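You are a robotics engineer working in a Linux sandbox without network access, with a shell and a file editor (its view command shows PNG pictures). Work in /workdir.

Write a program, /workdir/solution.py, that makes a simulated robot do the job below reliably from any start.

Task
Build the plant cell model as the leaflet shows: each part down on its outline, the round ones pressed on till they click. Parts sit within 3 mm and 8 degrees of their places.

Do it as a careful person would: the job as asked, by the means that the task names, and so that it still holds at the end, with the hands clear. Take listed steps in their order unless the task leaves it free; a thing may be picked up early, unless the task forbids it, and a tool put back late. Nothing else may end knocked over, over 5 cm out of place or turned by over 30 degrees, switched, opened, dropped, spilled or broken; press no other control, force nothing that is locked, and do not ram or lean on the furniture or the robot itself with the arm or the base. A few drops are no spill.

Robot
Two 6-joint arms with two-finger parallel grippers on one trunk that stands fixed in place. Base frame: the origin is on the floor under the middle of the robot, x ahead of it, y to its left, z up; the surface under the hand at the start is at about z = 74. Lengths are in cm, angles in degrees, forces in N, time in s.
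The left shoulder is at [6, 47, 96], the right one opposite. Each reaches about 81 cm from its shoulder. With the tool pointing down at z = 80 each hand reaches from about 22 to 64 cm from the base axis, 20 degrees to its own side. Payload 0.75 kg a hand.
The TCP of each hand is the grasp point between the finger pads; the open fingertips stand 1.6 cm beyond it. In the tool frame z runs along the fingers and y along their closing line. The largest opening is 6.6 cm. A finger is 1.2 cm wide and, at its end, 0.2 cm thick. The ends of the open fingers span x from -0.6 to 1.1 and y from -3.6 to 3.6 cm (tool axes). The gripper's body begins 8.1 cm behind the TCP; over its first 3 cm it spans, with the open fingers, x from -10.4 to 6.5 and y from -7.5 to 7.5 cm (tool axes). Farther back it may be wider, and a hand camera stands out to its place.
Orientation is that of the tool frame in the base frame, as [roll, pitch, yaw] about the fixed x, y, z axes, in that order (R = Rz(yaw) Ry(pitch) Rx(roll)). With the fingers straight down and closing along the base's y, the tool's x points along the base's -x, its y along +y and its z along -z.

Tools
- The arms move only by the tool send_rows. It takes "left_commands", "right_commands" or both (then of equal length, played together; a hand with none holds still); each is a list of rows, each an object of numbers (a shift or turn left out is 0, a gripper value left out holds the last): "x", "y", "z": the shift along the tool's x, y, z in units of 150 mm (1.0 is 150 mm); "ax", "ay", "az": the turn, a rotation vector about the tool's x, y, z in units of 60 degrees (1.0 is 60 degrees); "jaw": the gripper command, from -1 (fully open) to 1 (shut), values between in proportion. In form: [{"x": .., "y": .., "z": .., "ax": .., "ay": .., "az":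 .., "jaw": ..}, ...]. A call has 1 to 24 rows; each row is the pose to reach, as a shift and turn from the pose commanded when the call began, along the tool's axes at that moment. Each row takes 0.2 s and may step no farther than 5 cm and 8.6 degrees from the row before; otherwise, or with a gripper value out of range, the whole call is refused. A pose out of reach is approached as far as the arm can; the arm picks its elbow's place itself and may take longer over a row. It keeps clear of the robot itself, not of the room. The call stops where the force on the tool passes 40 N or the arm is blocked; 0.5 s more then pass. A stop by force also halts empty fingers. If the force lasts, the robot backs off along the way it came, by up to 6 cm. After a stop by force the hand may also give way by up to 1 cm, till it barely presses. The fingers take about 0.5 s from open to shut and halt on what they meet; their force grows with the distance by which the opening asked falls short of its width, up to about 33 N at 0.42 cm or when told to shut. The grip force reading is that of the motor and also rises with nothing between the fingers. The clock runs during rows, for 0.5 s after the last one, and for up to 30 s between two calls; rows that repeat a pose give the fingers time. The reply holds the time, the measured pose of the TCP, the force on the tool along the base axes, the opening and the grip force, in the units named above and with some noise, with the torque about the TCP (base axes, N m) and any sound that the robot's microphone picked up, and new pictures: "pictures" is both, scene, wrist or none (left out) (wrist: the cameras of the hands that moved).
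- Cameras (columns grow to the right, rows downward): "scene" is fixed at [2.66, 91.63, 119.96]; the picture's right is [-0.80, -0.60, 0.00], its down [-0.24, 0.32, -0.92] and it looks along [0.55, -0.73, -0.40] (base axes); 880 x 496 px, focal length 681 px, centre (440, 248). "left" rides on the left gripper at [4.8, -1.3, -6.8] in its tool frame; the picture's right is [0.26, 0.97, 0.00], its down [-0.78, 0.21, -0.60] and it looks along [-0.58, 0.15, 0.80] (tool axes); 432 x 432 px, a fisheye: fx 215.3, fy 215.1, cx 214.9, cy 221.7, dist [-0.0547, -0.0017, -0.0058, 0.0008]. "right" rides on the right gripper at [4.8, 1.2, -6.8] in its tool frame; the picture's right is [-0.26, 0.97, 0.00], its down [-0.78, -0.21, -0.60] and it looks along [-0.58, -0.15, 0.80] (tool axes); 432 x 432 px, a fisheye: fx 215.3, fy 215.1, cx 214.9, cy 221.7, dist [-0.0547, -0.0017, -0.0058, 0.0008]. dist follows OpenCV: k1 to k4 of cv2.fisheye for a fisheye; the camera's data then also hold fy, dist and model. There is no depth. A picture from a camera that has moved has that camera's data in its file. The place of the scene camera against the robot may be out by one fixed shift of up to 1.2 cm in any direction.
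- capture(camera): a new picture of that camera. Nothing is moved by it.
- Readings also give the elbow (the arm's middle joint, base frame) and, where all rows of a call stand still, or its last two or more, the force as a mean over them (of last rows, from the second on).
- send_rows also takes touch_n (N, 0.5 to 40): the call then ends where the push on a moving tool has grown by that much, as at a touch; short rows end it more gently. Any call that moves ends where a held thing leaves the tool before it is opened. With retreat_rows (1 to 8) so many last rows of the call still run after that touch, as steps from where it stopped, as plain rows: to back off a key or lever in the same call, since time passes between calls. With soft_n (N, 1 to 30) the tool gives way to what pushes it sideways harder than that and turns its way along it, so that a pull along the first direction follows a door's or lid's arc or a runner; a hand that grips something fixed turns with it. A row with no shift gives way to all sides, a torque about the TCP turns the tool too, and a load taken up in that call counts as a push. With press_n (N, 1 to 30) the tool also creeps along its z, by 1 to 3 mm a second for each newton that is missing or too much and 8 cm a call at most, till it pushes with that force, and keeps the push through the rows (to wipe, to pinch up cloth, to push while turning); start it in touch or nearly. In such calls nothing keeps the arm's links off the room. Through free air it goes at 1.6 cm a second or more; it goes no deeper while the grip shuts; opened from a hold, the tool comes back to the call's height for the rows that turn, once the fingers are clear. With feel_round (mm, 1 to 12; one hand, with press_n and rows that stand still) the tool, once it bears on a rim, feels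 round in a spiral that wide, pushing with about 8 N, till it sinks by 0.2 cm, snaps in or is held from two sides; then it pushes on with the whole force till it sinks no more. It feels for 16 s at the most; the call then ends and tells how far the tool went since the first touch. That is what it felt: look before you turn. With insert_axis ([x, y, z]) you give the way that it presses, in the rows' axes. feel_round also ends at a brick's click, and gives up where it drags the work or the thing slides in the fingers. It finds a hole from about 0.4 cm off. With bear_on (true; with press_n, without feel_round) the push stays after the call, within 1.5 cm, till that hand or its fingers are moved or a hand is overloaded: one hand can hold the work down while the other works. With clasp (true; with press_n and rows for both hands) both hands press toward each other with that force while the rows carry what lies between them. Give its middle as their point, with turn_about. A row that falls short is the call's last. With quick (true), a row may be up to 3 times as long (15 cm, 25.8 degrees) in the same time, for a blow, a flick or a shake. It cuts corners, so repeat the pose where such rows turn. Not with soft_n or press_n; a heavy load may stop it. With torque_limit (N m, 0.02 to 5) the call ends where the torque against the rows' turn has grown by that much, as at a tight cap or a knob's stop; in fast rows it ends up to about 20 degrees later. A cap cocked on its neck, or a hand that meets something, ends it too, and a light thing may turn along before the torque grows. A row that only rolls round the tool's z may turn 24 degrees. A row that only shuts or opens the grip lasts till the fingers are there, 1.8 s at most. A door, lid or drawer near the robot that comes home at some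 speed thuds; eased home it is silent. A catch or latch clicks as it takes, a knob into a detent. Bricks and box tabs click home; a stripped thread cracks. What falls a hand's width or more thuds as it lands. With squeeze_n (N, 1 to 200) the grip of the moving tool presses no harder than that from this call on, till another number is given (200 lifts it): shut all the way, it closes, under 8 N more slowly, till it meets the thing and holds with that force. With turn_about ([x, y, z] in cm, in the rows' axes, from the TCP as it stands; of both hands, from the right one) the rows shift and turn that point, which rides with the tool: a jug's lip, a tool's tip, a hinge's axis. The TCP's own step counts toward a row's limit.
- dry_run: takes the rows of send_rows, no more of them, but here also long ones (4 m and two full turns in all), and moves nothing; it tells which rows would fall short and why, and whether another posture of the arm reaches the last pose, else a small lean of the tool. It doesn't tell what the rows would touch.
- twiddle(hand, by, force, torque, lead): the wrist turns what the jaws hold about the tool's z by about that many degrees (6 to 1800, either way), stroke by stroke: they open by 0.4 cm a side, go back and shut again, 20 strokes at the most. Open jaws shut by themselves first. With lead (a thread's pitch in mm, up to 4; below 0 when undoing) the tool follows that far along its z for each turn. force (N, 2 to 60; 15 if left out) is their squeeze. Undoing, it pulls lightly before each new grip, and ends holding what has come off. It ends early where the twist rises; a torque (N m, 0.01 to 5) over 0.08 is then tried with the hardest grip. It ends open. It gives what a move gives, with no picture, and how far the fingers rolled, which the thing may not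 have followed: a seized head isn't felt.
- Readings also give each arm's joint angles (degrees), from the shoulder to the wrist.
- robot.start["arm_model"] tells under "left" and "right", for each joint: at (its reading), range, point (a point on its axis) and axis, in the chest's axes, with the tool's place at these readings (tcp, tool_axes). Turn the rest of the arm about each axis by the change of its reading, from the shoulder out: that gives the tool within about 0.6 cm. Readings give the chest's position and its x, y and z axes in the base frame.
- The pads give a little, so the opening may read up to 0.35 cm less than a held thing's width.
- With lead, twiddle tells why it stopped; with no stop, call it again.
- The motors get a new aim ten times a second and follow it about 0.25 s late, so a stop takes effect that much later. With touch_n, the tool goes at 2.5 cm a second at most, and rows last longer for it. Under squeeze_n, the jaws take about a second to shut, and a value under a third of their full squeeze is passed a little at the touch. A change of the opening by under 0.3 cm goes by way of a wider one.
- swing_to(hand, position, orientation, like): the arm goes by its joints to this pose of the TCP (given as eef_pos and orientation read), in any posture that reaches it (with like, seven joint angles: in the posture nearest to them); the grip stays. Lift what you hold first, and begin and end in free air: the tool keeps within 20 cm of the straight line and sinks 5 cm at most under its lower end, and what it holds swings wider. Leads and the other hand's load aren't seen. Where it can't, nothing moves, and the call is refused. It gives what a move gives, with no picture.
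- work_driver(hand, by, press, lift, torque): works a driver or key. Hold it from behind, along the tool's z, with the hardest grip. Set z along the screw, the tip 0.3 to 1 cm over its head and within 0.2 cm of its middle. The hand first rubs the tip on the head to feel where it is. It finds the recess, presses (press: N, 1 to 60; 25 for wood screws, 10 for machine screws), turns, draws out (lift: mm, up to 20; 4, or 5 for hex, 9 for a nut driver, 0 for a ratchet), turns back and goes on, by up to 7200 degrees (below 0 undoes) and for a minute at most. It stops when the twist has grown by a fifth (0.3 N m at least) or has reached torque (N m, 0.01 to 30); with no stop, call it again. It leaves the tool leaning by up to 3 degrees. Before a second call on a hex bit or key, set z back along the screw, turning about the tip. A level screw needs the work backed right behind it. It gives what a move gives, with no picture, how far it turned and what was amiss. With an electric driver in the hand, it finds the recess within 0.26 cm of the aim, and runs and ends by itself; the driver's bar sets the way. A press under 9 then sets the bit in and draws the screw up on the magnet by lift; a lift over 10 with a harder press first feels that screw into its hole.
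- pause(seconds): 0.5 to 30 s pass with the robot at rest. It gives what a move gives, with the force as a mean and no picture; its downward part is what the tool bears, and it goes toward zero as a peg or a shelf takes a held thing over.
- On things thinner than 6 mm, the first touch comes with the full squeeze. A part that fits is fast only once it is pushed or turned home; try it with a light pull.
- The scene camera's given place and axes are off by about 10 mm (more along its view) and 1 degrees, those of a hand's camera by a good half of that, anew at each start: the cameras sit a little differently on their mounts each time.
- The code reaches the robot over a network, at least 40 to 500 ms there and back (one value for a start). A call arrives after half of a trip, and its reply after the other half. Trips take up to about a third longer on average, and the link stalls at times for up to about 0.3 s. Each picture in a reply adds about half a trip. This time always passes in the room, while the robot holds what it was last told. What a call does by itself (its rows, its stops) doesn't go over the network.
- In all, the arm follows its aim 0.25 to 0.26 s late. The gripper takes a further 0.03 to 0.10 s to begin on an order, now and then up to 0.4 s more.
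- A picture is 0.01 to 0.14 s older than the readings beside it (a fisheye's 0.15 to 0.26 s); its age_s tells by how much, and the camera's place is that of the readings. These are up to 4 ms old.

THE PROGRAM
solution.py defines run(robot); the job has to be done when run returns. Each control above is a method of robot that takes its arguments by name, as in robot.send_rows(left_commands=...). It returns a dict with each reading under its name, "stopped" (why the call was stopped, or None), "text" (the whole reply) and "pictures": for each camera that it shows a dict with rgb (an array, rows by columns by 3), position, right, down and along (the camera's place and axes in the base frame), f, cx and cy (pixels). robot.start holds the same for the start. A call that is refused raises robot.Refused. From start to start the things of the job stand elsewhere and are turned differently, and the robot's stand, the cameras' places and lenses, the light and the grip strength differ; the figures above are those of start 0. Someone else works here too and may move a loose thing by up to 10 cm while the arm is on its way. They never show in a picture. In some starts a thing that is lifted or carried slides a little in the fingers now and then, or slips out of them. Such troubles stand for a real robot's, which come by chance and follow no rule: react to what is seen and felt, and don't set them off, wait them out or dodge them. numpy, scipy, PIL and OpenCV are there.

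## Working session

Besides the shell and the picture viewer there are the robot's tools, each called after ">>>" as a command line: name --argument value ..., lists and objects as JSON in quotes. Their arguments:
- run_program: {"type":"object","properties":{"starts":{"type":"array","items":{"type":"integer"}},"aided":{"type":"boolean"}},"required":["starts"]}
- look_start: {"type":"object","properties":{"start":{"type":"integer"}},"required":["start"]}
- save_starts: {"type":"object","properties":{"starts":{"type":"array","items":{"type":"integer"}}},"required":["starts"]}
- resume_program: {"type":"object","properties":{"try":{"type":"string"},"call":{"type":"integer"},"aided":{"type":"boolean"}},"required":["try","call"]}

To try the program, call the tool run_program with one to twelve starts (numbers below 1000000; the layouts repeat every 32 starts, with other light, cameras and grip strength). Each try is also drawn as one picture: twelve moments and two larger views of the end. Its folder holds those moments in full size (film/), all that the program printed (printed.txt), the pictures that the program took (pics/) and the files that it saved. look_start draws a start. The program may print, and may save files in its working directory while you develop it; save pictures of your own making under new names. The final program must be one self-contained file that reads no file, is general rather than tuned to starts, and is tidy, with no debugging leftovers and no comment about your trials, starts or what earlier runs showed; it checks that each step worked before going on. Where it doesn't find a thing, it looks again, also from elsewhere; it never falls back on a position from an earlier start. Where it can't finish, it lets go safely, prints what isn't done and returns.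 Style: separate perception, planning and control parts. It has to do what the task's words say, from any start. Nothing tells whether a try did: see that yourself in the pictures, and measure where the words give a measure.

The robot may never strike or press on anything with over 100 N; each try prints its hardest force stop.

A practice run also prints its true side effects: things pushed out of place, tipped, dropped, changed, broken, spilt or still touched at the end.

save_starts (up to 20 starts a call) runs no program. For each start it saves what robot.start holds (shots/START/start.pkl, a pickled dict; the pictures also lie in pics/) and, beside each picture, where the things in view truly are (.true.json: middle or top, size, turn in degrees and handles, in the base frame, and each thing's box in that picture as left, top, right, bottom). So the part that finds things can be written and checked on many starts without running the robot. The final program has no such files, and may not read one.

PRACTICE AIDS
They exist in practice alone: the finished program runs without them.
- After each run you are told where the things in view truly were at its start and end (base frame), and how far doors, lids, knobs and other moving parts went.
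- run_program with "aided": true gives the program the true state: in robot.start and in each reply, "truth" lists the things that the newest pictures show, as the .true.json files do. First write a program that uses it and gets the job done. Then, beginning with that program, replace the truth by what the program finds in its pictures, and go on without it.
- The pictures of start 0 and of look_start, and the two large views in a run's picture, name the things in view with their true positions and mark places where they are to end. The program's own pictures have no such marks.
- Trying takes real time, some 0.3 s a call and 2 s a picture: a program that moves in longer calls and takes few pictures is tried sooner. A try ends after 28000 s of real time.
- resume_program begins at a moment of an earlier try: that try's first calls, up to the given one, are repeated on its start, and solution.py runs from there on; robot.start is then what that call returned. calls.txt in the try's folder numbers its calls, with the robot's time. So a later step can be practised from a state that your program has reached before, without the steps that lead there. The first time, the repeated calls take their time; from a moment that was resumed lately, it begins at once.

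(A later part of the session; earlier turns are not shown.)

```bash
cd /workdir; cp final.py dev/good_013.py; python3 dev/l1.py 013_start{0,1,3,4,5,7}
```

```text
== 013_start0 pull 21.5 left 
  49 chloro R t0 SET pulled 
  75 starch R t0 SET 
  93 starch L t20 SB(107):the fingers didn't get round the starch grain 
 107 starch L t20 FIT0 t20 v.34 snap v-.08 OK 
 127 vesicl R t35 FIT1 t35 v.53 v.35 snap v-.09 OK 
 159 vesicl L t0 FIT2 t0 v.27 snap v.02 OK 
 185 yellow L t0 FIT3 t0 v.45 v-.03 s0.98 OK 
 204 teal L t10 FIT4 t10 v.53 v.38 v-.03 s0.98 OK 
 234 golgi R t20 FIT5 t20 v.74 v.98 v.78 v.94 F v.75 F s0.98 OK 
 301 mitoch L t0 FIT6 t0 v.34 v-.07 s0.93 OK 
 324 mitoch L t40 SET 
 337 mitoch L t0 FIT7 t0 v.39 v-.04 s0.91 OK 
 361 mitoch R t10 FIT8 t10 v.49 v.00 s0.91 OK 
 382 chloro L t0 FIT9 t0 v.42 v-.04 s0.95 OK 
 404 chloro R t20 FIT10 t20 [inhand 415 .11,.00,.02,-.03,-3.29,.05] v.53 v.49 v-.05 s0.98 OK 
 433 chloro R t0 FIT11 t0 v.39 v-.03 s0.95 OK 
 455 nucleu L t15 FIT12 t15 v.46 snap v-.01 OK 
 477 nucleo L t40 SET 
 491 nucleo L t0 FIT13 t0 v.39 snap v.01 OK 
 510 vacuol R t20 FIT14 t19 v.27 v.02 s0.99 OK 
 532 1214 END placed 15 real 1641 cpu 142 pics 167

== 013_start1 pull 15.2 left 
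  43 vesicl L t0 SET 
  59 mitoch R t0 SET pulled 
  85 starch R t30 SB(100):the fingers didn't get round the starch grain 
 100 starch R t30 FIT0 t29 v.22 snap v-.02 OK 
 121 vesicl L t0 FIT1 t0 v.22 snap v-.07 OK 
 143 vesicl R t0 FIT2 t0 v.31 snap v-.01 OK 
 169 yellow L t20 FIT3 t20 v.34 v.01 s0.91 OK 
 192 teal L t10 FIT4 t10 v.38 v.02 s0.9 OK 
 213 golgi R t0 SB(217):the golgi body isn't where it was 
 217 golgi R t0 FIT5 t0 v.26 v.02 s0.96 OK 
 237 mitoch L t0 SB(253):the fingers didn't get round the mitochondrion 
 253 mitoch L t10 SET 
 271 mitoch L t0 FIT6 t0 v.28 v-.01 s0.89 OK 
 293 mitoch R t20 FIT7 t20 v.80 v.07 v.05 s0.82 OK 
 326 mitoch R t0 FIT8 t0 v.20 v-.02 s0.94 OK 
 349 chloro L t0 FIT9 t0 v.30 v-.07 s0.84 OK 
 371 chloro R t10 FIT10 t10 v.36 v-.02 s0.83 OK 
 395 chloro R t0 FIT11 t0 v.33 v.03 s0.83 OK 
 418 nucleu L t30 FIT12 t30 v.34 snap v.07 OK 
 442 nucleo L t0 FIT13 t0 v.32 snap v.04 OK 
 459 vacuol R t10 FIT14 t10 v.14 v-.01 s0.96 OK 
 483 1076 END placed 15 real 1572 cpu 135 pics 152

== 013_start3 pull 3.7 right pulled 
  54 starch R t15 FIT0 t15 v.34 snap v.06 OK 
  80 vesicl L t10 FIT1 t11 v.31 snap v-.01 OK 
 112 vesicl R t30 FIT2 t30 v.33 snap v-.04 OK 
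 131 yellow L t25 FIT3 t25 [inhand 143 -.42,.02,-.16,.24,5.41,-.04] v.48 v.45 v.46 v-.08 s0.98 OK 
 173 teal L t10 FIT4 t10 v.38 v-.02 s0.71 OK 
 192 golgi R t10 FIT5 t10 v.37 v.35 [inhand 213 -.10,.02,.02,2.78,1.36,-.05] SB(213):the cell base or the held part has moved FIT5 t21 v.51 v.55 v.54 v.52 F v.67 F v.61 F SB(272):the golgi body wouldn't go down FIT5 t22 v.67 v.70 v.70 v.69 F v.75 F [inhand 314 .11,-.01,.05,-2.49,-9.93,.02] SB(314):the cell base or the held part has moved SET 
 320 golgi R t0 SB(322):the golgi body isn't where it was 
 322 golgi R t0 FIT5 t0 v.32 v.03 s0.98 OK 
 349 mitoch L t25 SET 
 362 mitoch L t0 FIT6 t0 v.34 v-.02 s0.83 OK 
 379 mitoch L t0 FIT7 t0 v.36 v-.01 s0.81 OK 
 399 mitoch R t0 FIT8 t0 v.12 v.09 s0.95 OK 
 426 chloro R t20 FIT9 t20 v.80 v.40 v-.05 s0.89 OK 
 472 chloro L t15 FIT10 t15 v.52 v.50 v.59 v.47 v-.02 s0.9 OK 
 515 chloro R t20 FIT11 t20 v.49 v.08 s0.84 OK 
 552 nucleu L t20 FIT12 t21 v.64 v.74 v.37 snap v.04 OK 
 594 nucleo L t0 FIT13 t0 v.21 snap v.02 OK 
 612 vacuol R t10 FIT14 t10 v.29 v-.02 s0.98 OK 
 638 1409 END placed 15 real 2008 cpu 157 pics 197

== 013_start4 pull 14.6 right 
  43 chloro R t0 SET pulled 
  66 starch R t10 FIT0 t10 v.30 snap v.03 OK 
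  88 vesicl L t0 SB(91):the vesicle isn't where it was 
  91 vesicl R t20 SB(107):the fingers didn't get round the vesicle 
 107 vesicl R t20 FIT1 t20 [inhand 121 -.05,-.03,-.33,-2.02,2.01,-.01] v.21 snap v-.05 OK 
 127 LOOK 
 140 vesicl L t0 SET 
 156 vesicl R t25 FIT2 t25 v.38 snap v-.05 OK 
 176 yellow L t0 FIT3 t0 v.44 v.01 s0.95 OK 
 198 teal L t0 FIT4 t1 v.85 v.70 v.59 v.29 v.13 s0.86 OK 
 239 golgi R t0 FIT5 t0 v.10 v.00 s0.93 OK 
 262 mitoch L t10 FIT6 t10 v.68 v.50 v.41 v-.05 s0.93 OK 
 310 mitoch L t0 SET 
 322 mitoch R t20 FIT7 t20 v.46 v.41 v.61 v.46 v-.09 s0.93 OK 
 365 mitoch R t10 FIT8 t10 v.56 v.34 v-.00 s0.9 OK 
 404 chloro L t25 FIT9 t25 v.54 v.66 v.35 v-.09 s0.96 OK 
 474 chloro R t0 FIT10 t0 v.34 v.00 s0.9 OK 
 496 chloro R t10 FIT11 t10 v.36 v.01 s0.88 OK 
 514 nucleu L t10 FIT12 t10 v.47 snap v-.01 OK 
 535 nucleo L t10 FIT13 t10 v.22 snap v.04 OK 
 563 vacuol R t0 FIT14 t0 v.16 v.10 s0.82 OK 
 585 1150 END placed 15 real 1603 cpu 157 pics 182

== 013_start5 pull 6.8 right pulled 
  54 starch R t20 FIT0 t20 v.24 snap v-.04 OK 
  78 vesicl L t20 FIT1 t20 v.34 snap v-.00 OK 
 100 vesicl R t30 FIT2 t30 v.31 snap v-.01 OK 
 126 yellow L t0 FIT3 t0 v.25 v.00 s0.97 OK 
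 145 teal L t0 FIT4 t1 v.25 v.02 s0.95 OK 
 168 golgi R t0 SET 
 182 golgi L t20 FIT5 t20 v.18 v.02 s0.94 OK 
 206 mitoch R t20 FIT6 t20 v-.17 v-.18 s0.93 OK 
 242 mitoch L t20 FIT7 t20 v.86 v.36 v.01 s0.85 OK 
 274 mitoch L t0 FIT8 t0 v.17 v-.02 s0.93 OK 
 292 chloro R t20 FIT9 t20 v.31 v-.02 s0.92 OK 
 315 chloro R t0 FIT10 t0 v.57 v.32 v.03 s0.9 OK 
 356 chloro L t0 SB(359):the chloroplast isn't where it was 
 359 chloro L t0 FIT11 t0 v.34 v-.00 s0.93 OK 
 379 nucleu L t10 FIT12 t10 v.28 snap v-.01 OK 
 397 nucleo L t10 FIT13 t10 v.26 snap v.06 OK 
 415 vacuol R t20 FIT14 t20 v.60 v.23 v.27 s0.49 NOTOK 
 454 vacuol L t0 FIT14 t0 v.70 v.36 v.03 s0.86 OK 
 484  846 END placed 15 real 1222 cpu 125 pics 151

== 013_start7 pull 14.7 left 
  43 vesicl L t0 SET 
  56 golgi R t0 SET 
  69 chloro R t10 SET pulled 
  93 starch R t25 FIT0 t25 v.47 v.02 snap F OK 
 113 vesicl L t0 SB(118):the vesicle isn't where it was 
 118 vesicl L t0 FIT1 t0 v.42 snap v.02 OK 
 136 vesicl R t10 FIT2 t10 v.28 snap v-.02 OK 
 166 yellow L t0 FIT3 t1 [inhand 177 .07,.01,-.44,.03,-1.80,.01] v.41 v-.09 s0.92 OK 
 186 teal L t10 FIT4 t10 v.66 v.21 v.08 s0.9 OK 
 222 golgi R t0 FIT5 t0 v.58 v.42 v.03 s0.98 OK 
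 255 mitoch L t0 FIT6 t0 v.31 v-.00 s0.9 OK 
 273 mitoch L t15 FIT7 t15 v.40 v-.04 s0.93 OK 
 301 mitoch R t0 FIT8 t0 v.42 v.01 s0.91 OK 
 321 chloro L t0 FIT9 t0 v.34 v-.00 s0.9 OK 
 342 chloro R t10 FIT10 t10 v.21 v-.01 s0.89 OK 
 368 chloro R t0 FIT11 t0 v.27 v.01 s0.9 OK 
 388 nucleu L t0 FIT12 t0 v.33 snap v-.02 OK 
 413 nucleo L t0 FIT13 t0 v.40 snap v.09 OK 
 431 vacuol R t10 FIT14 t10 v.35 v.06 s0.92 OK 
 456  959 END placed 15 real 1305 cpu 125 pics 142
```

```bash
cd /workdir; p(){ echo "== $1"; awk -v a=$2 -v b=$3 '$1>=a && $1<=b' runs/$1/log.txt | cut -c1-140; }; p 013_start0 93 107; p 013_start1 85 100; p 013_start1 237 253; p 013_start4 88 127; p 013_start3 192 235
```

```text
== 013_start0
  93  268 TAKE starch grain left (30.1,-11.9,74.00 y90 l0) h-75 t20 skew 0 gap 4.2 cost 1.1
  99  285     stand _surround [-0.14 -0.15 -0.21 -0.09] 0.69 (30.2,-11.8,73.64 y90 l0) TRUE [30.2, -12.1] z74.0 y-4 l0
 100  287     settle [ 0.02  0.03 -0.13]
 101  287     stand _surround [0.05 0.04 0.16 0.73] 0.77 (30.2,-11.8,73.80 y91 l0) TRUE [30.2, -12.1] z74.0 y-4 l0
 103  292     settle [ 0.06 -0.01  0.09]
 104  292     stand _surround [-0.07 -0.06 -0.17  0.25] 0.78 (30.3,-11.9,73.63 y90 l0) TRUE [30.2, -12.1] z74.0 y-4 l0
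 105  295     settle [-0.01  0.   -0.04]
 107  298 SETBACK take the fingers didn't get round the starch grain
 107  298 TAKE starch grain left (30.3,-11.9,73.63 y90 l0) h75 t20 skew -0 gap 4.2 cost 3.0
== 013_start1
  85  248 pulled (37.2,3.4,76.00 y-90 l0)
  85  248 TAKE starch grain right (64.6,-14.0,74.09 y-0 l0) h45 t30 skew 0 gap 3.3 cost 3.9
  90  262     stand _surround [-0.24 -0.2   0.14 -6.92] 0.88 (64.4,-14.0,74.09 y-7 l0) TRUE [64.3, -14.1] z74.0 y-156 l0
  92  267     settle [-0.02  0.11  0.12]
  93  267     stand _surround [ 0.17  0.12 -0.12 -4.06] 0.84 (64.6,-13.9,73.97 y-4 l0) TRUE [64.3, -14.1] z74.0 y-156 l0
  95  272     settle [ 0.07 -0.07 -0.1 ]
  96  272     stand _surround [-0.08 -0.09  0.09  6.08] 0.88 (64.5,-14.0,74.06 y6 l0) TRUE [64.3, -14.1] z74.0 y-156 l0
  98  276     settle [ 0.06 -0.01  0.01]
 100  279 SETBACK take the fingers didn't get round the starch grain
 100  279 TAKE starch grain right (64.5,-14.0,74.06 y-0 l0) h45 t30 skew 0 gap 3.3 cost 5.9
== 013_start1
 237  561     seat 0.96
 237  561   OK 5 TRUE [30.4, 2.6] z76.0 y101 l0 slot[-0. -0.] 1
 237  561 TAKE mitochondrion left (49.9,44.8,74.05 y157 l0) h-23 t0 skew 0 gap 2.8 cost 5.7
 243  577     stand _surround [-0.03  0.   -0.03  0.44] 0.99 (50.1,44.7,73.89 y155 l0) TRUE [49.9, 44.5] z74.0 y155 l0
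 245  582     settle [ 0.16 -0.07  0.36]
 246  582     stand _surround [0.01 0.   0.   0.08] 0.97 (50.1,44.7,73.89 y155 l0) TRUE [49.9, 44.5] z74.0 y155 l0
 248  587     settle [ 0.18 -0.07  0.37]
 249  587     stand _surround [ 0.05  0.03  0.   -0.05] 0.97 (50.0,44.7,73.89 y155 l0) TRUE [49.9, 44.5] z74.0 y155 l0
 251  592     settle [ 0.29 -0.03  0.38]
 253  595 SETBACK take the fingers didn't get round the mitochondrion
 253  595 TAKE mitochondrion left (50.0,44.7,73.89 y155 l0) h-115 t10 skew -90 gap 5.3 cost 9.0
== 013_start4
  88  227   OK 0 TRUE [40.9, -3.8] z77.3 y-81 l0 slot[-0.17  0.13] 10
  88  227 TAKE vesicle left (48.4,31.3,74.29 y-0 l0) h-90 t0 skew 0 gap 3.6 cost 1.7
  91  236 SETBACK take the vesicle isn't where it was
  91  236 TAKE vesicle right (65.3,-22.2,74.11 y-9 l0) h6 t20 skew 0 gap 3.6 cost 1.5
  97  250     stand _surround [ 0.02 -0.02  0.05 -0.07] 0.94 (65.4,-22.6,74.06 y-9 l0) TRUE [65.5, -22.0] z74.0 y92 l0
  99  254     settle [0.18 0.14 0.21]
 100  254     stand _surround [ 0.    0.01 -0.03 -0.1 ] 1.00 (65.4,-22.5,74.03 y-9 l0) TRUE [65.5, -22.0] z74.0 y92 l0
 102  259     settle [-0.03  0.02  0.37]
 103  259     stand _surround [-0.   -0.01 -0.02  0.22] 0.95 (65.4,-22.6,74.02 y-9 l0) TRUE [65.5, -22.0] z74.0 y92 l0
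 105  263     settle [0.13 0.04 0.25]
 107  266 SETBACK take the fingers didn't get round the vesicle
 107  266 TAKE vesicle right (65.4,-22.6,74.02 y-9 l0) h-144 t20 skew 0 gap 3.6 cost 2.2
 112  276     stand _surround [ 0.11 -0.03  0.33  4.6 ] 1.00 (65.3,-22.6,74.13 y-4 l0) TRUE [65.5, -22.0] z74.0 y92 l0
 114  281     settle [-0.03 -0.02 -0.07]
 115  281     stand _surround [-0.05 -0.   -0.15 -0.11] 0.98 (65.2,-22.5,73.97 y-9 l0) TRUE [65.5, -22.0] z74.0 y92 l0
 117  284     stand _close_on [ 0.04 -0.    0.25  0.47] 1.00 (65.3,-22.6,74.22 y-8 l0) TRUE [65.5, -22.0] z74.0 y92 l0
 118  286   held [-0.    0.03  1.98] gap 1.49
 118  286 FIT 1 h-2 t20
 121  296     inhand [-0.05 -0.03 -0.33 -2.02  2.01 -0.01] 0.94
 121  296     sight [-0.05  0.    2.85 -2.03  1.97  0.17] 372 0.94
 122  298     settle [ 0.03 -0.01 -0.04]
 123  298     inhand [ 0.    0.    0.03  0.02 -0.04  0.  ] 0.89
 123  298     sight [ 0.03 -0.19  1.27  0.07 -0.06 -0.1 ] 350 0.91
 123  298     hover [-0.    0.04 -0.  ]
 124  301     lower 1 [-0.06  0.06  0.21] [-3.0, -3.0, -1.6]
 125  303    ! send_rows  snap
 125  303     lower 0 [-0.04 -0.04 -0.05] [-11.4, -13.0, -0.2]
 127  307   OK 1 TRUE [33.1, -3.9] z77.3 y-122 l2 slot[-0.13  0.14] -31
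 127  307 LOOK FOR vesicle
== 013_start3
 192  441     seat 0.71
 192  441   OK 4 TRUE [30.4, -2.0] z76.0 y162 l0 slot[-0.01  0.02] 0
 192  441 TAKE golgi body right (65.4,-39.7,74.22 y86 l0) h-109 t10 skew -15 gap 5.0 cost 2.4
 198  463     stand _surround [-0.07 -0.01  0.08  0.56] 0.81 (65.4,-39.9,73.98 y89 l0) TRUE [65.1, -39.8] z74.0 y86 l0
 200  466     stand _close_on [ 0.08  0.08  0.07 -0.23] 0.80 (65.4,-39.9,74.05 y88 l0) TRUE [65.1, -39.7] z74.0 y85 l0
 201  469   held [-0.05 -0.1   2.41] gap 2.78
 201  469 FIT 5 h-15 t10
 203  474     inhand [-0.01  0.01  0.    0.03  0.02 -0.07] 0.84
 203  474     sight [ 0.01  0.22  2.7   0.21 -0.24  0.08] 320 0.91
 207  482     settle [0.12 0.06 0.17]
 208  482     inhand [-0.    0.   -0.01  0.03  0.03 -0.05] 0.81
 208  482     sight [-0.29 -0.26  1.45 -0.    0.79 -0.08] 285 0.90
 209  485     settle [-0.01  0.02  0.07]
 210  485     inhand [ 0.    0.   -0.    0.03  0.02 -0.06] 0.84
 210  485     sight [-0.21 -0.22  1.38  0.02  0.4   0.01] 279 0.89
 210  485     hover [-0.03 -0.02  0.08]
 211  488     lower 1 [-0.13  0.06  0.37] [-3.4, -5.2, -1.1]
 212  490     lower 0 [-0.17  0.06  0.35] [6.9, 6.9, 4.6]
 213  490     inhand [-0.1   0.02  0.02  2.78 10.36 -0.05] 0.92
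 213  490 SETBACK _sight the cell base or the held part has moved
 213  490 FIT 5 h165 t21
 216  500     inhand [ 0.   -0.01 -0.01 -0.02 -0.07 -0.  ] 0.95
 216  500     sight [-0.   -0.18  3.   -0.33 -0.04 -0.18] 432 0.95
 220  509     settle [-0.   -0.06 -0.14]
 221  509     inhand [-0.01  0.    0.01 -0.   -0.01 -0.04] 0.92
 221  509     sight [ 0.1   0.17  1.17 -0.24  0.18 -0.04] 377 0.94
 221  509     hover [-0.02 -0.02 -0.  ]
 222  512     lower 1 [ 0.2  -0.14  0.51] [2.6, 3.2, 1.7]
 224  514     inhand [-0.03  0.05  0.05  0.04  0.12 -0.09] 0.49
 224  514     sight [ 0.3   0.07  1.37 -0.71  0.35 -0.04] 379 0.93
 228  522     settle [-0.09 -0.1  -0.18]
 229  522     inhand [-0.    0.02  0.03  0.03  0.07 -0.06] 0.59
 229  522     sight [ 0.02  0.16  1.19 -0.34  1.1   0.12] 370 0.93
 232  528     settle [ 0.02 -0.   -0.  ]
 233  528     inhand [ 0.01  0.    0.02  0.02  0.06 -0.03] 0.59
 233  528     sight [ 0.16  0.19  1.21  0.05  0.5  -0.01] 377 0.94
 233  528     hover [ 0.04 -0.02 -0.  ]
 234  532     lower 1 [0.09 0.07 0.55] [3.6, 5.9, 1.2]
```

```bash
cd /workdir/dev; BOX=120,130,330,330 python3 rec.py 013_start3 4 2 198 200 210 213 221 224 233 314
```

```text
(no output)
```

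View /workdir/v/r.png

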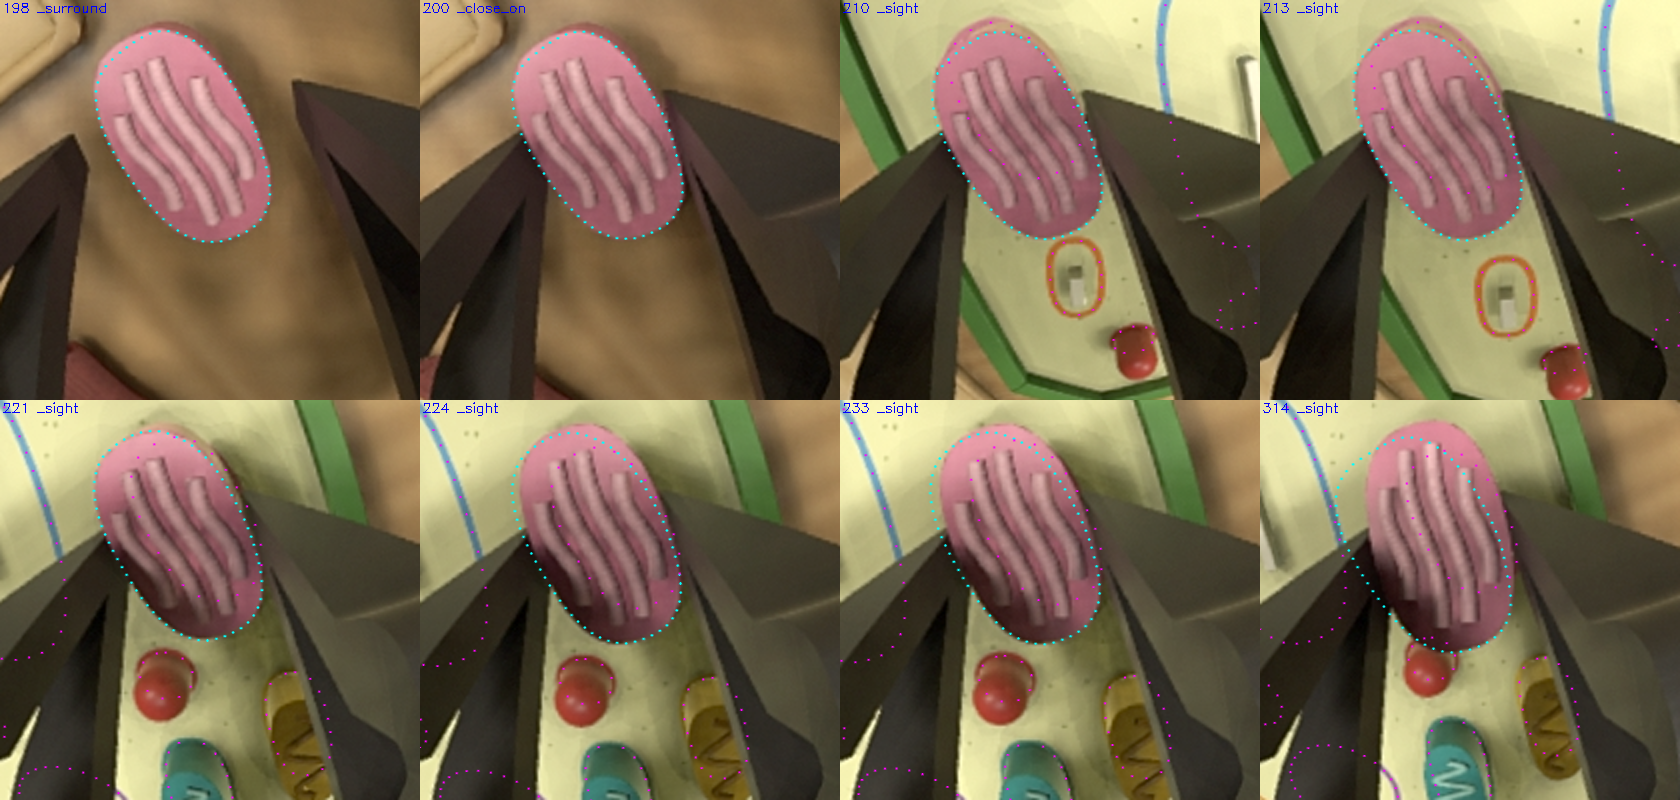

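```bash
cd /workdir; cat src/60_plan.py
```

```text
# ======================================================================
# Planning
# ======================================================================

TILTS = np.array([-20, -10, 0, 10, 15, 20, 25, 30, 35, 40, 45, 50, 55])
HEADINGS = np.arange(0, 360, 15)
HOP_COST = 3.0


class Obstacles:
    """Height maps of all that a hand must keep clear of, but for the part that it handles."""

    BODY = np.array([[x, y, -8.1] for x in (-10.4, -6, -2, 2.5, 6.5) for y in (-7, -3.5, 0, 3.5, 7)] + [[5.5, 0, -6.3]])
    FINGER = np.array([[x, y, Fingers.TIP - depth] for depth in (0, 0.6, 1.3, 2.2, 3.4, 4.8)
                       for x in (-0.17 - 0.36 * depth, 0.3, 0.82 + 0.2 * depth)
                       for y in (0.1 * depth, 0.18 + 0.44 * depth)])

    def __init__(self, bench, without=None):
        terrain = self.terrain = bench.terrain
        inside = -off_base(bench.base, terrain.points)
        self.kit = np.float32((FLOOR_Z + RIM_HEIGHT * (inside < RIM_WIDTH)) * (inside > 0))
        for part in bench.parts + bench.placed_parts:
            if part is not without:
                terrain.paint(self.kit, part.footprint(), part.body[:, 2].max())
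        self.kit_grown, self.terrain_grown = (cv2.dilate(heights, np.ones((15, 15)))
                                              for heights in (self.kit, terrain.heights))
        self.rims = cv2.dilate(terrain.heights, cv2.getStructuringElement(cv2.MORPH_ELLIPSE, (5, 5)))

    def _sinks(self, heights, tools, points):
        """How deep the points of each tool pose sink into a height map."""
        placed = points @ np.swapaxes(tools[..., :3, :3], -1, -2) + tools[..., None, :3, 3]
        return (self.terrain.at(heights, placed) - placed[..., 2]).max(-1)

    def _fingers(self, gap):
        finger = self.FINGER + (0, gap / 2, 0)
        return np.vstack([finger, finger * (1, -1, 1)])

    def cost(self, tools, gaps=()):
        """The cost of coming near things with the hand's body and, at the given gaps, with its fingers."""
        checks = [(self.kit_grown, self.BODY, 0.8, 5), (self.terrain_grown, self.BODY, 0.5, 1)]
        if len(gaps):
            fingers = np.vstack([self._fingers(gap) for gap in gaps])
            checks += [(self.kit, fingers, 0.1, 10), (self.rims, fingers, 0.3, 5)]
        return sum(weight * np.maximum(self._sinks(heights, tools, points) + margin, 0)
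                   for heights, points, margin, weight in checks)

    def headroom(self, tools, gap, load=np.zeros((0, 3))):
        """How far the hand, with the points of its load, stays above everything along a path of tool poses."""
        points = np.vstack([self.BODY, self._fingers(gap), load])
        return -self._sinks(np.maximum(self.kit_grown, self.terrain_grown), tools, points).max()

    def free_spots(self, radius, keep_clear=None):
        """Places on bare, level ground with that much room all round."""
        terrain, taken = self.terrain, np.float32(self.kit > 0)
        if keep_clear is not None:
            terrain.paint(taken, keep_clear, 1)
        free = (terrain.depth_within(terrain.level) > radius + 1) & (terrain.depth_within(taken == 0) > radius + 2.5)
        spots = np.dstack([terrain.points[..., :2], terrain.heights])
        return spots[::8, ::8][free[::8, ::8]]


def beam_clearance(tools):
    """How far the hand stays from the beam that carries the arms along the table's near edge."""
    corners = np.array([[x, y, -8.1] for x in (-10.4, 6.5) for y in (-7, 7)] + [[5.5, 0, -6.3], [0, 5, -3], [0, -5, -3]])
    x, z = (tools[..., axis, :3] @ corners.T + tools[..., axis, 3:] for axis in (0, 2))
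    return np.hypot(np.maximum(x - 14, 0), np.maximum(z - 77, 0)).min(-1) - 5


def strain(arm, tools):
    """The cost of an arm's posture at tool poses and just above them; infinite where it can't work."""
    kinematics, costs = arm.kinematics, []
    for poses in (tools, raised(tools, 4)):
        joints = kinematics.inverse(poses) - arm.model.offsets
        stretch, roll, bend = np.linalg.norm(kinematics.wrist(poses), axis=-1), abs(joints[..., 3]), joints[..., 4]
        leeway = np.minimum(joints - kinematics.limits[:, 0], kinematics.limits[:, 1] - joints)
        fits = ((leeway > (5, 1, 5, 5, 5, 8)).all(-1) & (bend > 9) & (roll < 105)
                & (stretch < kinematics.upper_arm + kinematics.forearm - 0.6))
        awkward = [np.maximum(stretch - 55, 0) / 4, np.maximum(32 - stretch, 0) / 6, roll / 100,
                   np.maximum(28 - bend, 0) / 14, np.maximum(60 - leeway[..., 5], 0) / 60,
                   np.maximum(6 - leeway[..., 1], 0) / 2]
        costs.append(np.where(fits, np.square(awkward).sum(0), np.inf))
    return np.maximum(*costs) + np.square(tilt_of(tools) / 35) + np.square(np.maximum(2.5 - beam_clearance(tools), 0))


def strain_at_slot(arm, tools):
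    """Fitting a part asks for a more upright hand than taking it."""
    return 1.5 * strain(arm, tools) + np.square(np.maximum(tilt_of(tools) - 22, 0) / 8)


def grips(height, headings, tilts):
    """Tool poses, in the frame of a thing's foot, that grip its middle with the fingertips at that height."""
    axes, angle = tool_axes(headings, tilts), np.radians(tilts)
    rise = height + (Fingers.TIP - GRIP_POINT[2]) * np.cos(angle) + 0.5 * abs(np.sin(angle))
    return frame(np.multiply.outer(rise, (0, 0, 1)) - axes @ GRIP_POINT, axes)


def width_across(kind, skew):
    """A part's width between fingers whose heading is skewed against its length."""
    ring = oval(kind.length / 2, kind.width / 2, kind.power, 96)[0] @ level_axes(skew)
    return 2 * abs(ring[abs(ring[:, 0]) < 1.0, 1]).max()


def repeats(tools, headings):
    """How often the fingers have closed along about the same line before."""
    return sum(np.exp(-np.square(wrap(heading_of(tools) - heading, 180) / 25)) for heading in headings)


def fitting_yaws(kind):
    return HEADINGS if kind.round else np.array([0, 180])


@dataclass
class Pick:
    """A way to take a part: the tool's pose in the part's frame, and how wide to open."""
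    cost: float
    arm: object
    part: Part
    grip: np.ndarray
    gap: float


@dataclass
class Put:
    """A way to put a held part down: its pose in the room, on its slot or on a spot of the table."""
    cost: float
    pose: np.ndarray
    on_slot: bool


class Route:
    """The cheapest ways to bring a part to its slot, set down and taken anew on the way where one grip won't do.

    Costs are tabled by arm, by hold (across the part, or by its ends) and by the hand's tilt.
    """

    def __init__(self, arms, bench, slot, part=None, pull=None):
        """Given a pull of the base, the part is only taken out of its way."""
        kind = self.kind = slot.kind
        self.arms, self.pull = arms, pull
        self.obstacles = Obstacles(bench, without=part)
        self.goal = shifted(bench.base, (-pull.distance if pull else 0, 0, 0)) @ slot.pose
        self.holds = (0,) if kind.round or kind.length > WIDEST_GAP - 0.8 else (0, 90)
        helds = inverse(grips(kind.grip_height, np.array(self.holds)[:, None], TILTS))
        self.direct = np.array([[self._cost_at_slot(arm, held).min(0) for held in helds] for arm in arms])

    @property
    def _goals(self):
        return self.goal @ frame(axes=level_axes(fitting_yaws(self.kind)))

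    def _cost_at_slot(self, arm, helds):
        """For each way round that fits the slot, the cost of each of a stack of holds."""
        tools, by_ends = self._goals[:, None] @ inverse(helds), not self.kind.round and abs(helds[0, 1, 0]) > 0.7
        cost = strain_at_slot(arm, tools) + 5 * by_ends
        gap = (self.kind.length if by_ends else self.kind.width) + 0.8
        return cost if self.pull else cost + self.obstacles.cost(tools, [gap])

    def _cost_at_spots(self, arm, tools):
        cost = strain(arm, tools)
        cost[cost < np.inf] += self.obstacles.cost(tools[cost < np.inf])
        return cost

    @staticmethod
    def _lean_cost(lean):
        """A part let go on the table at a slight lean settles by itself."""
        return np.where(abs(lean) <= 16, np.square(lean / 9), np.inf)

    @cached_property
    def spots(self):
        return self.obstacles.free_spots(self.kind.length / 2, self.pull.swept if self.pull else None)

    @cached_property
    def _by_spots(self):
        """The cost to go of a part that lies at each spot in each yaw, and of a held one that is first set down."""
        tools = frame(self.spots)[:, None, None] @ grips(self.kind.grip_height, HEADINGS[:, None], TILTS)
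        alike = len(fitting_yaws(self.kind))
        costs = np.array([self._cost_at_spots(arm, tools) for arm in self.arms])
        costs = costs.reshape(len(self.arms), len(self.spots), alike, len(HEADINGS) // alike, len(TILTS)).min(2)
        costs = np.stack([np.roll(costs, -hold // HEADINGS[1], 2) + hold / 90 for hold in self.holds], 1)
        held, leaning = self.direct, self._lean_cost(TILTS[:, None] - TILTS)
        for _ in range(3):
            lying = HOP_COST + (costs + np.minimum(held, self.direct)[:, :, None, None]).min((0, 1, 4))
            held = ((costs + lying[..., None]).min((2, 3), initial=np.inf)[:, :, None] + leaning).min(3)
        return np.tile(lying, alike), held

    def _picks(self, part, onward, short=0.0):
        """The best grips of each sort; a short grip takes the part nearer to the hand than its middle."""
        kind = self.kind
        for skew in (0,) if kind.round else (0, -15, 15, -30, 30, -45, 45, 75, 90, 105):
            width, hold = width_across(kind, skew), int(skew > 45)
            choices = grips(kind.grip_height, skew + fitting_yaws(kind)[:, None], TILTS)
            choices = shifted(choices, short * unit(choices[..., :3, 0] * (1, 1, 0)))
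            tools = part.pose @ choices
            for room, penalty in ((2.0, 0), (1.1, 0.7)) if width < WIDEST_GAP - 0.6 and hold < len(self.holds) else ():
                gap = min(width + room, WIDEST_GAP)
                extra = self.obstacles.cost(tools, np.linspace(width, gap, 3)) + penalty + hold
                extra += np.square((skew - 90 * hold) / 16) + 2 * repeats(tools, part.failed_headings)
                for arm, rest in zip(self.arms, onward):
                    cost = strain(arm, tools) + extra + rest[hold]
                    yield Pick(cost.min(), arm, part, choices[best_of(cost)], gap)

    def pick(self, part, favourite=None):
        """The best way to take the part; the arm that is at work already is slightly favoured."""
        def cheapest(onward, short=0.0):
            return min(self._picks(part, onward, short), key=lambda pick: pick.cost - 0.3 * (pick.arm is favourite))

        if not self.pull:
            pick = cheapest(self.direct)
            if pick.cost < self.direct.min() + HOP_COST + 1:
                return pick
        by_spot = self._by_spots[1]
        pick = cheapest(by_spot if self.pull else np.minimum(by_spot, self.direct))
        for short in np.linspace(0.3, 0.45 + (self.kind.length - self.kind.width) / 2, 3):
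            if pick.cost == np.inf:
                pick = cheapest(by_spot, short)
        return pick

    def put(self, arm, held, onto_slot):
        """The best place for the part that an arm holds, with the pose held in its tool."""
        best = Put(np.inf, self.goal, True)
        if onto_slot and not self.pull:
            costs = self._cost_at_slot(arm, held[None])
            best = Put(costs.min(), self._goals[costs.argmin()], True)
        if best.cost < self.direct.min() + HOP_COST or not len(self.spots):
            return best
        for lean in (0, -6, 6, -11, 11, -16, 16):
            axes = turn(lean * held[1, :3])
            rest = frame((0, 0, -(SHAPES[self.kind].cloud @ axes[2]).min()), axes)
            poses = frame(self.spots[:, None], level_axes(HEADINGS)) @ rest
            costs = (self._cost_at_spots(arm, poses @ inverse(held)) + self._by_spots[0] + self._lean_cost(lean)
                     + 0.02 * apart(poses, arm.tool))
            if costs.min() < best.cost:
                best = Put(costs.min(), poses[best_of(costs)], False)
        return best


def best_of(costs):
    return np.unravel_index(costs.argmin(), costs.shape)


@dataclass
class Pull:
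    """A way to draw the cell base nearer by its rim; grip is the tool's pose in the base's frame."""
    cost: float
    distance: float
    arm: object = None
    grip: np.ndarray = None
    swept: np.ndarray = None
    blockers: list = ()


class PullPlanner:
    """Weighs drawing the cell base toward the robot, for slots that the arms reach only at a slant or not at all."""

    NEAREST = 23.0
    GAP = 2.6

    def __init__(self, arms, bench):
        self.arms, self.bench = arms, bench

    def _effort(self, base):
        """Roughly what the open slots would cost with the base at that pose."""
        total = 0
        for kind in KINDS:
            slots = [slot for slot in self.bench.open_slots if slot.kind == kind]
            if slots:
                costs = rough_costs(self.arms, base, slots, self.bench.loose(kind))
                total += costs[linear_sum_assignment(costs)].sum()
        return total

    def _rim_grips(self):
        """Grips on the near rim, with a cost that grows with their distance from the line of the pull."""
        base = self.bench.base
        corners = np.c_[octagon(*np.subtract(BASE_HALF, RIM_WIDTH / 2), BASE_CORNER - 0.3 * RIM_WIDTH), np.zeros(8)]
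        feet = np.array([frame(a + share * (b - a), level_axes(bearing(b - a)))
                         for a, b in zip(corners, np.roll(corners, -1, 0))
                         for share in np.linspace(0, 1, int(np.linalg.norm(b - a) / 1.3) + 1)[1:-1]])
        offsets = feet[:, :3, 3] @ base[:3, :3].T
        near = (offsets[:, 0] < 0) & (abs(offsets[:, 1]) < 6)
        choices = feet[near, None, None] @ grips(0.15, np.array([[0], [180]]), TILTS[TILTS <= 30])
        return choices, np.square(offsets[near, 1] / 2.5)[:, None, None] + self._crowding(base @ choices)

    def _crowding(self, tools):
        return Obstacles(replace(self.bench, parts=[])).cost(tools, [self.GAP])

    def best(self):
        bench, terrain = self.bench, self.bench.terrain
        corners, (choices, grip_costs) = base_corners(bench.base), self._rim_grips()
        pulls = [Pull(self._effort(bench.base), 0.0)]
        for distance in np.arange(corners[:, 0].min() - self.NEAREST, 3, -2.0):
            end = shifted(bench.base, (-distance, 0, 0))
            swept = np.vstack([corners, base_corners(end)])
            area = np.zeros(terrain.heights.shape, np.float32)
            terrain.paint(area, swept, 1)
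            if (terrain.heights[area > 0] > TABLE_Z + 2).any():
                continue
            room = terrain.depth_within(area == 0)
            blockers = [part for part in bench.loose_parts
                        if terrain.at(room, part.body).min() < 1.5 and off_base(bench.base, part.middle) > 0]
            effort = self._effort(end) + 1.3 * HOP_COST * (1 + len(blockers)) + 0.1 * distance
            for arm in self.arms:
                costs = grip_costs + np.maximum(*(strain(arm, base @ choices) for base in (bench.base, end)))
                pulls.append(Pull(effort + costs.min(), distance, arm, choices[best_of(costs)], swept, blockers))
        return min(pulls, key=lambda pull: pull.cost)


def rough_costs(arms, base, slots, parts):
    """What each of some slots would cost with each of some parts of their kind, leaving obstacles aside."""
    def by_tilt(measure, pose):
        kind = slots[0].kind
        tools = pose @ grips(kind.grip_height, fitting_yaws(kind)[:, None], TILTS)
        return np.array([measure(arm, tools).min(0) for arm in arms])

    costs = np.zeros((len(slots), len(parts)))
    takes = [by_tilt(strain, part.pose) for part in parts]
    for row, slot in enumerate(slots):
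        put = by_tilt(strain_at_slot, base @ slot.pose)
        for column, (part, take) in enumerate(zip(parts, takes)):
            reach = np.array([np.linalg.norm((part.middle - arm.kinematics.shoulder)[:2]) for arm in arms])
            by_spot = put.min(1) + 1.5 * HOP_COST + np.clip(reach - 50, 0, 25) / 3
            costs[row, column] = min((take + put).min(), by_spot.min(), 100)
    return costs


def choose_part(arms, bench, slot):
    """The loose part that suits a slot best, given the other open slots of its kind; first one that lies on the base."""
    parts = bench.loose(slot.kind)
    parts = [part for part in parts if off_base(bench.base, part.middle) < 0] or parts
    slots = [slot] + [other for other in bench.open_slots if other.kind == slot.kind and other != slot]
    return parts[linear_sum_assignment(rough_costs(arms, bench.base, slots[:len(parts)], parts))[1][0]]
```

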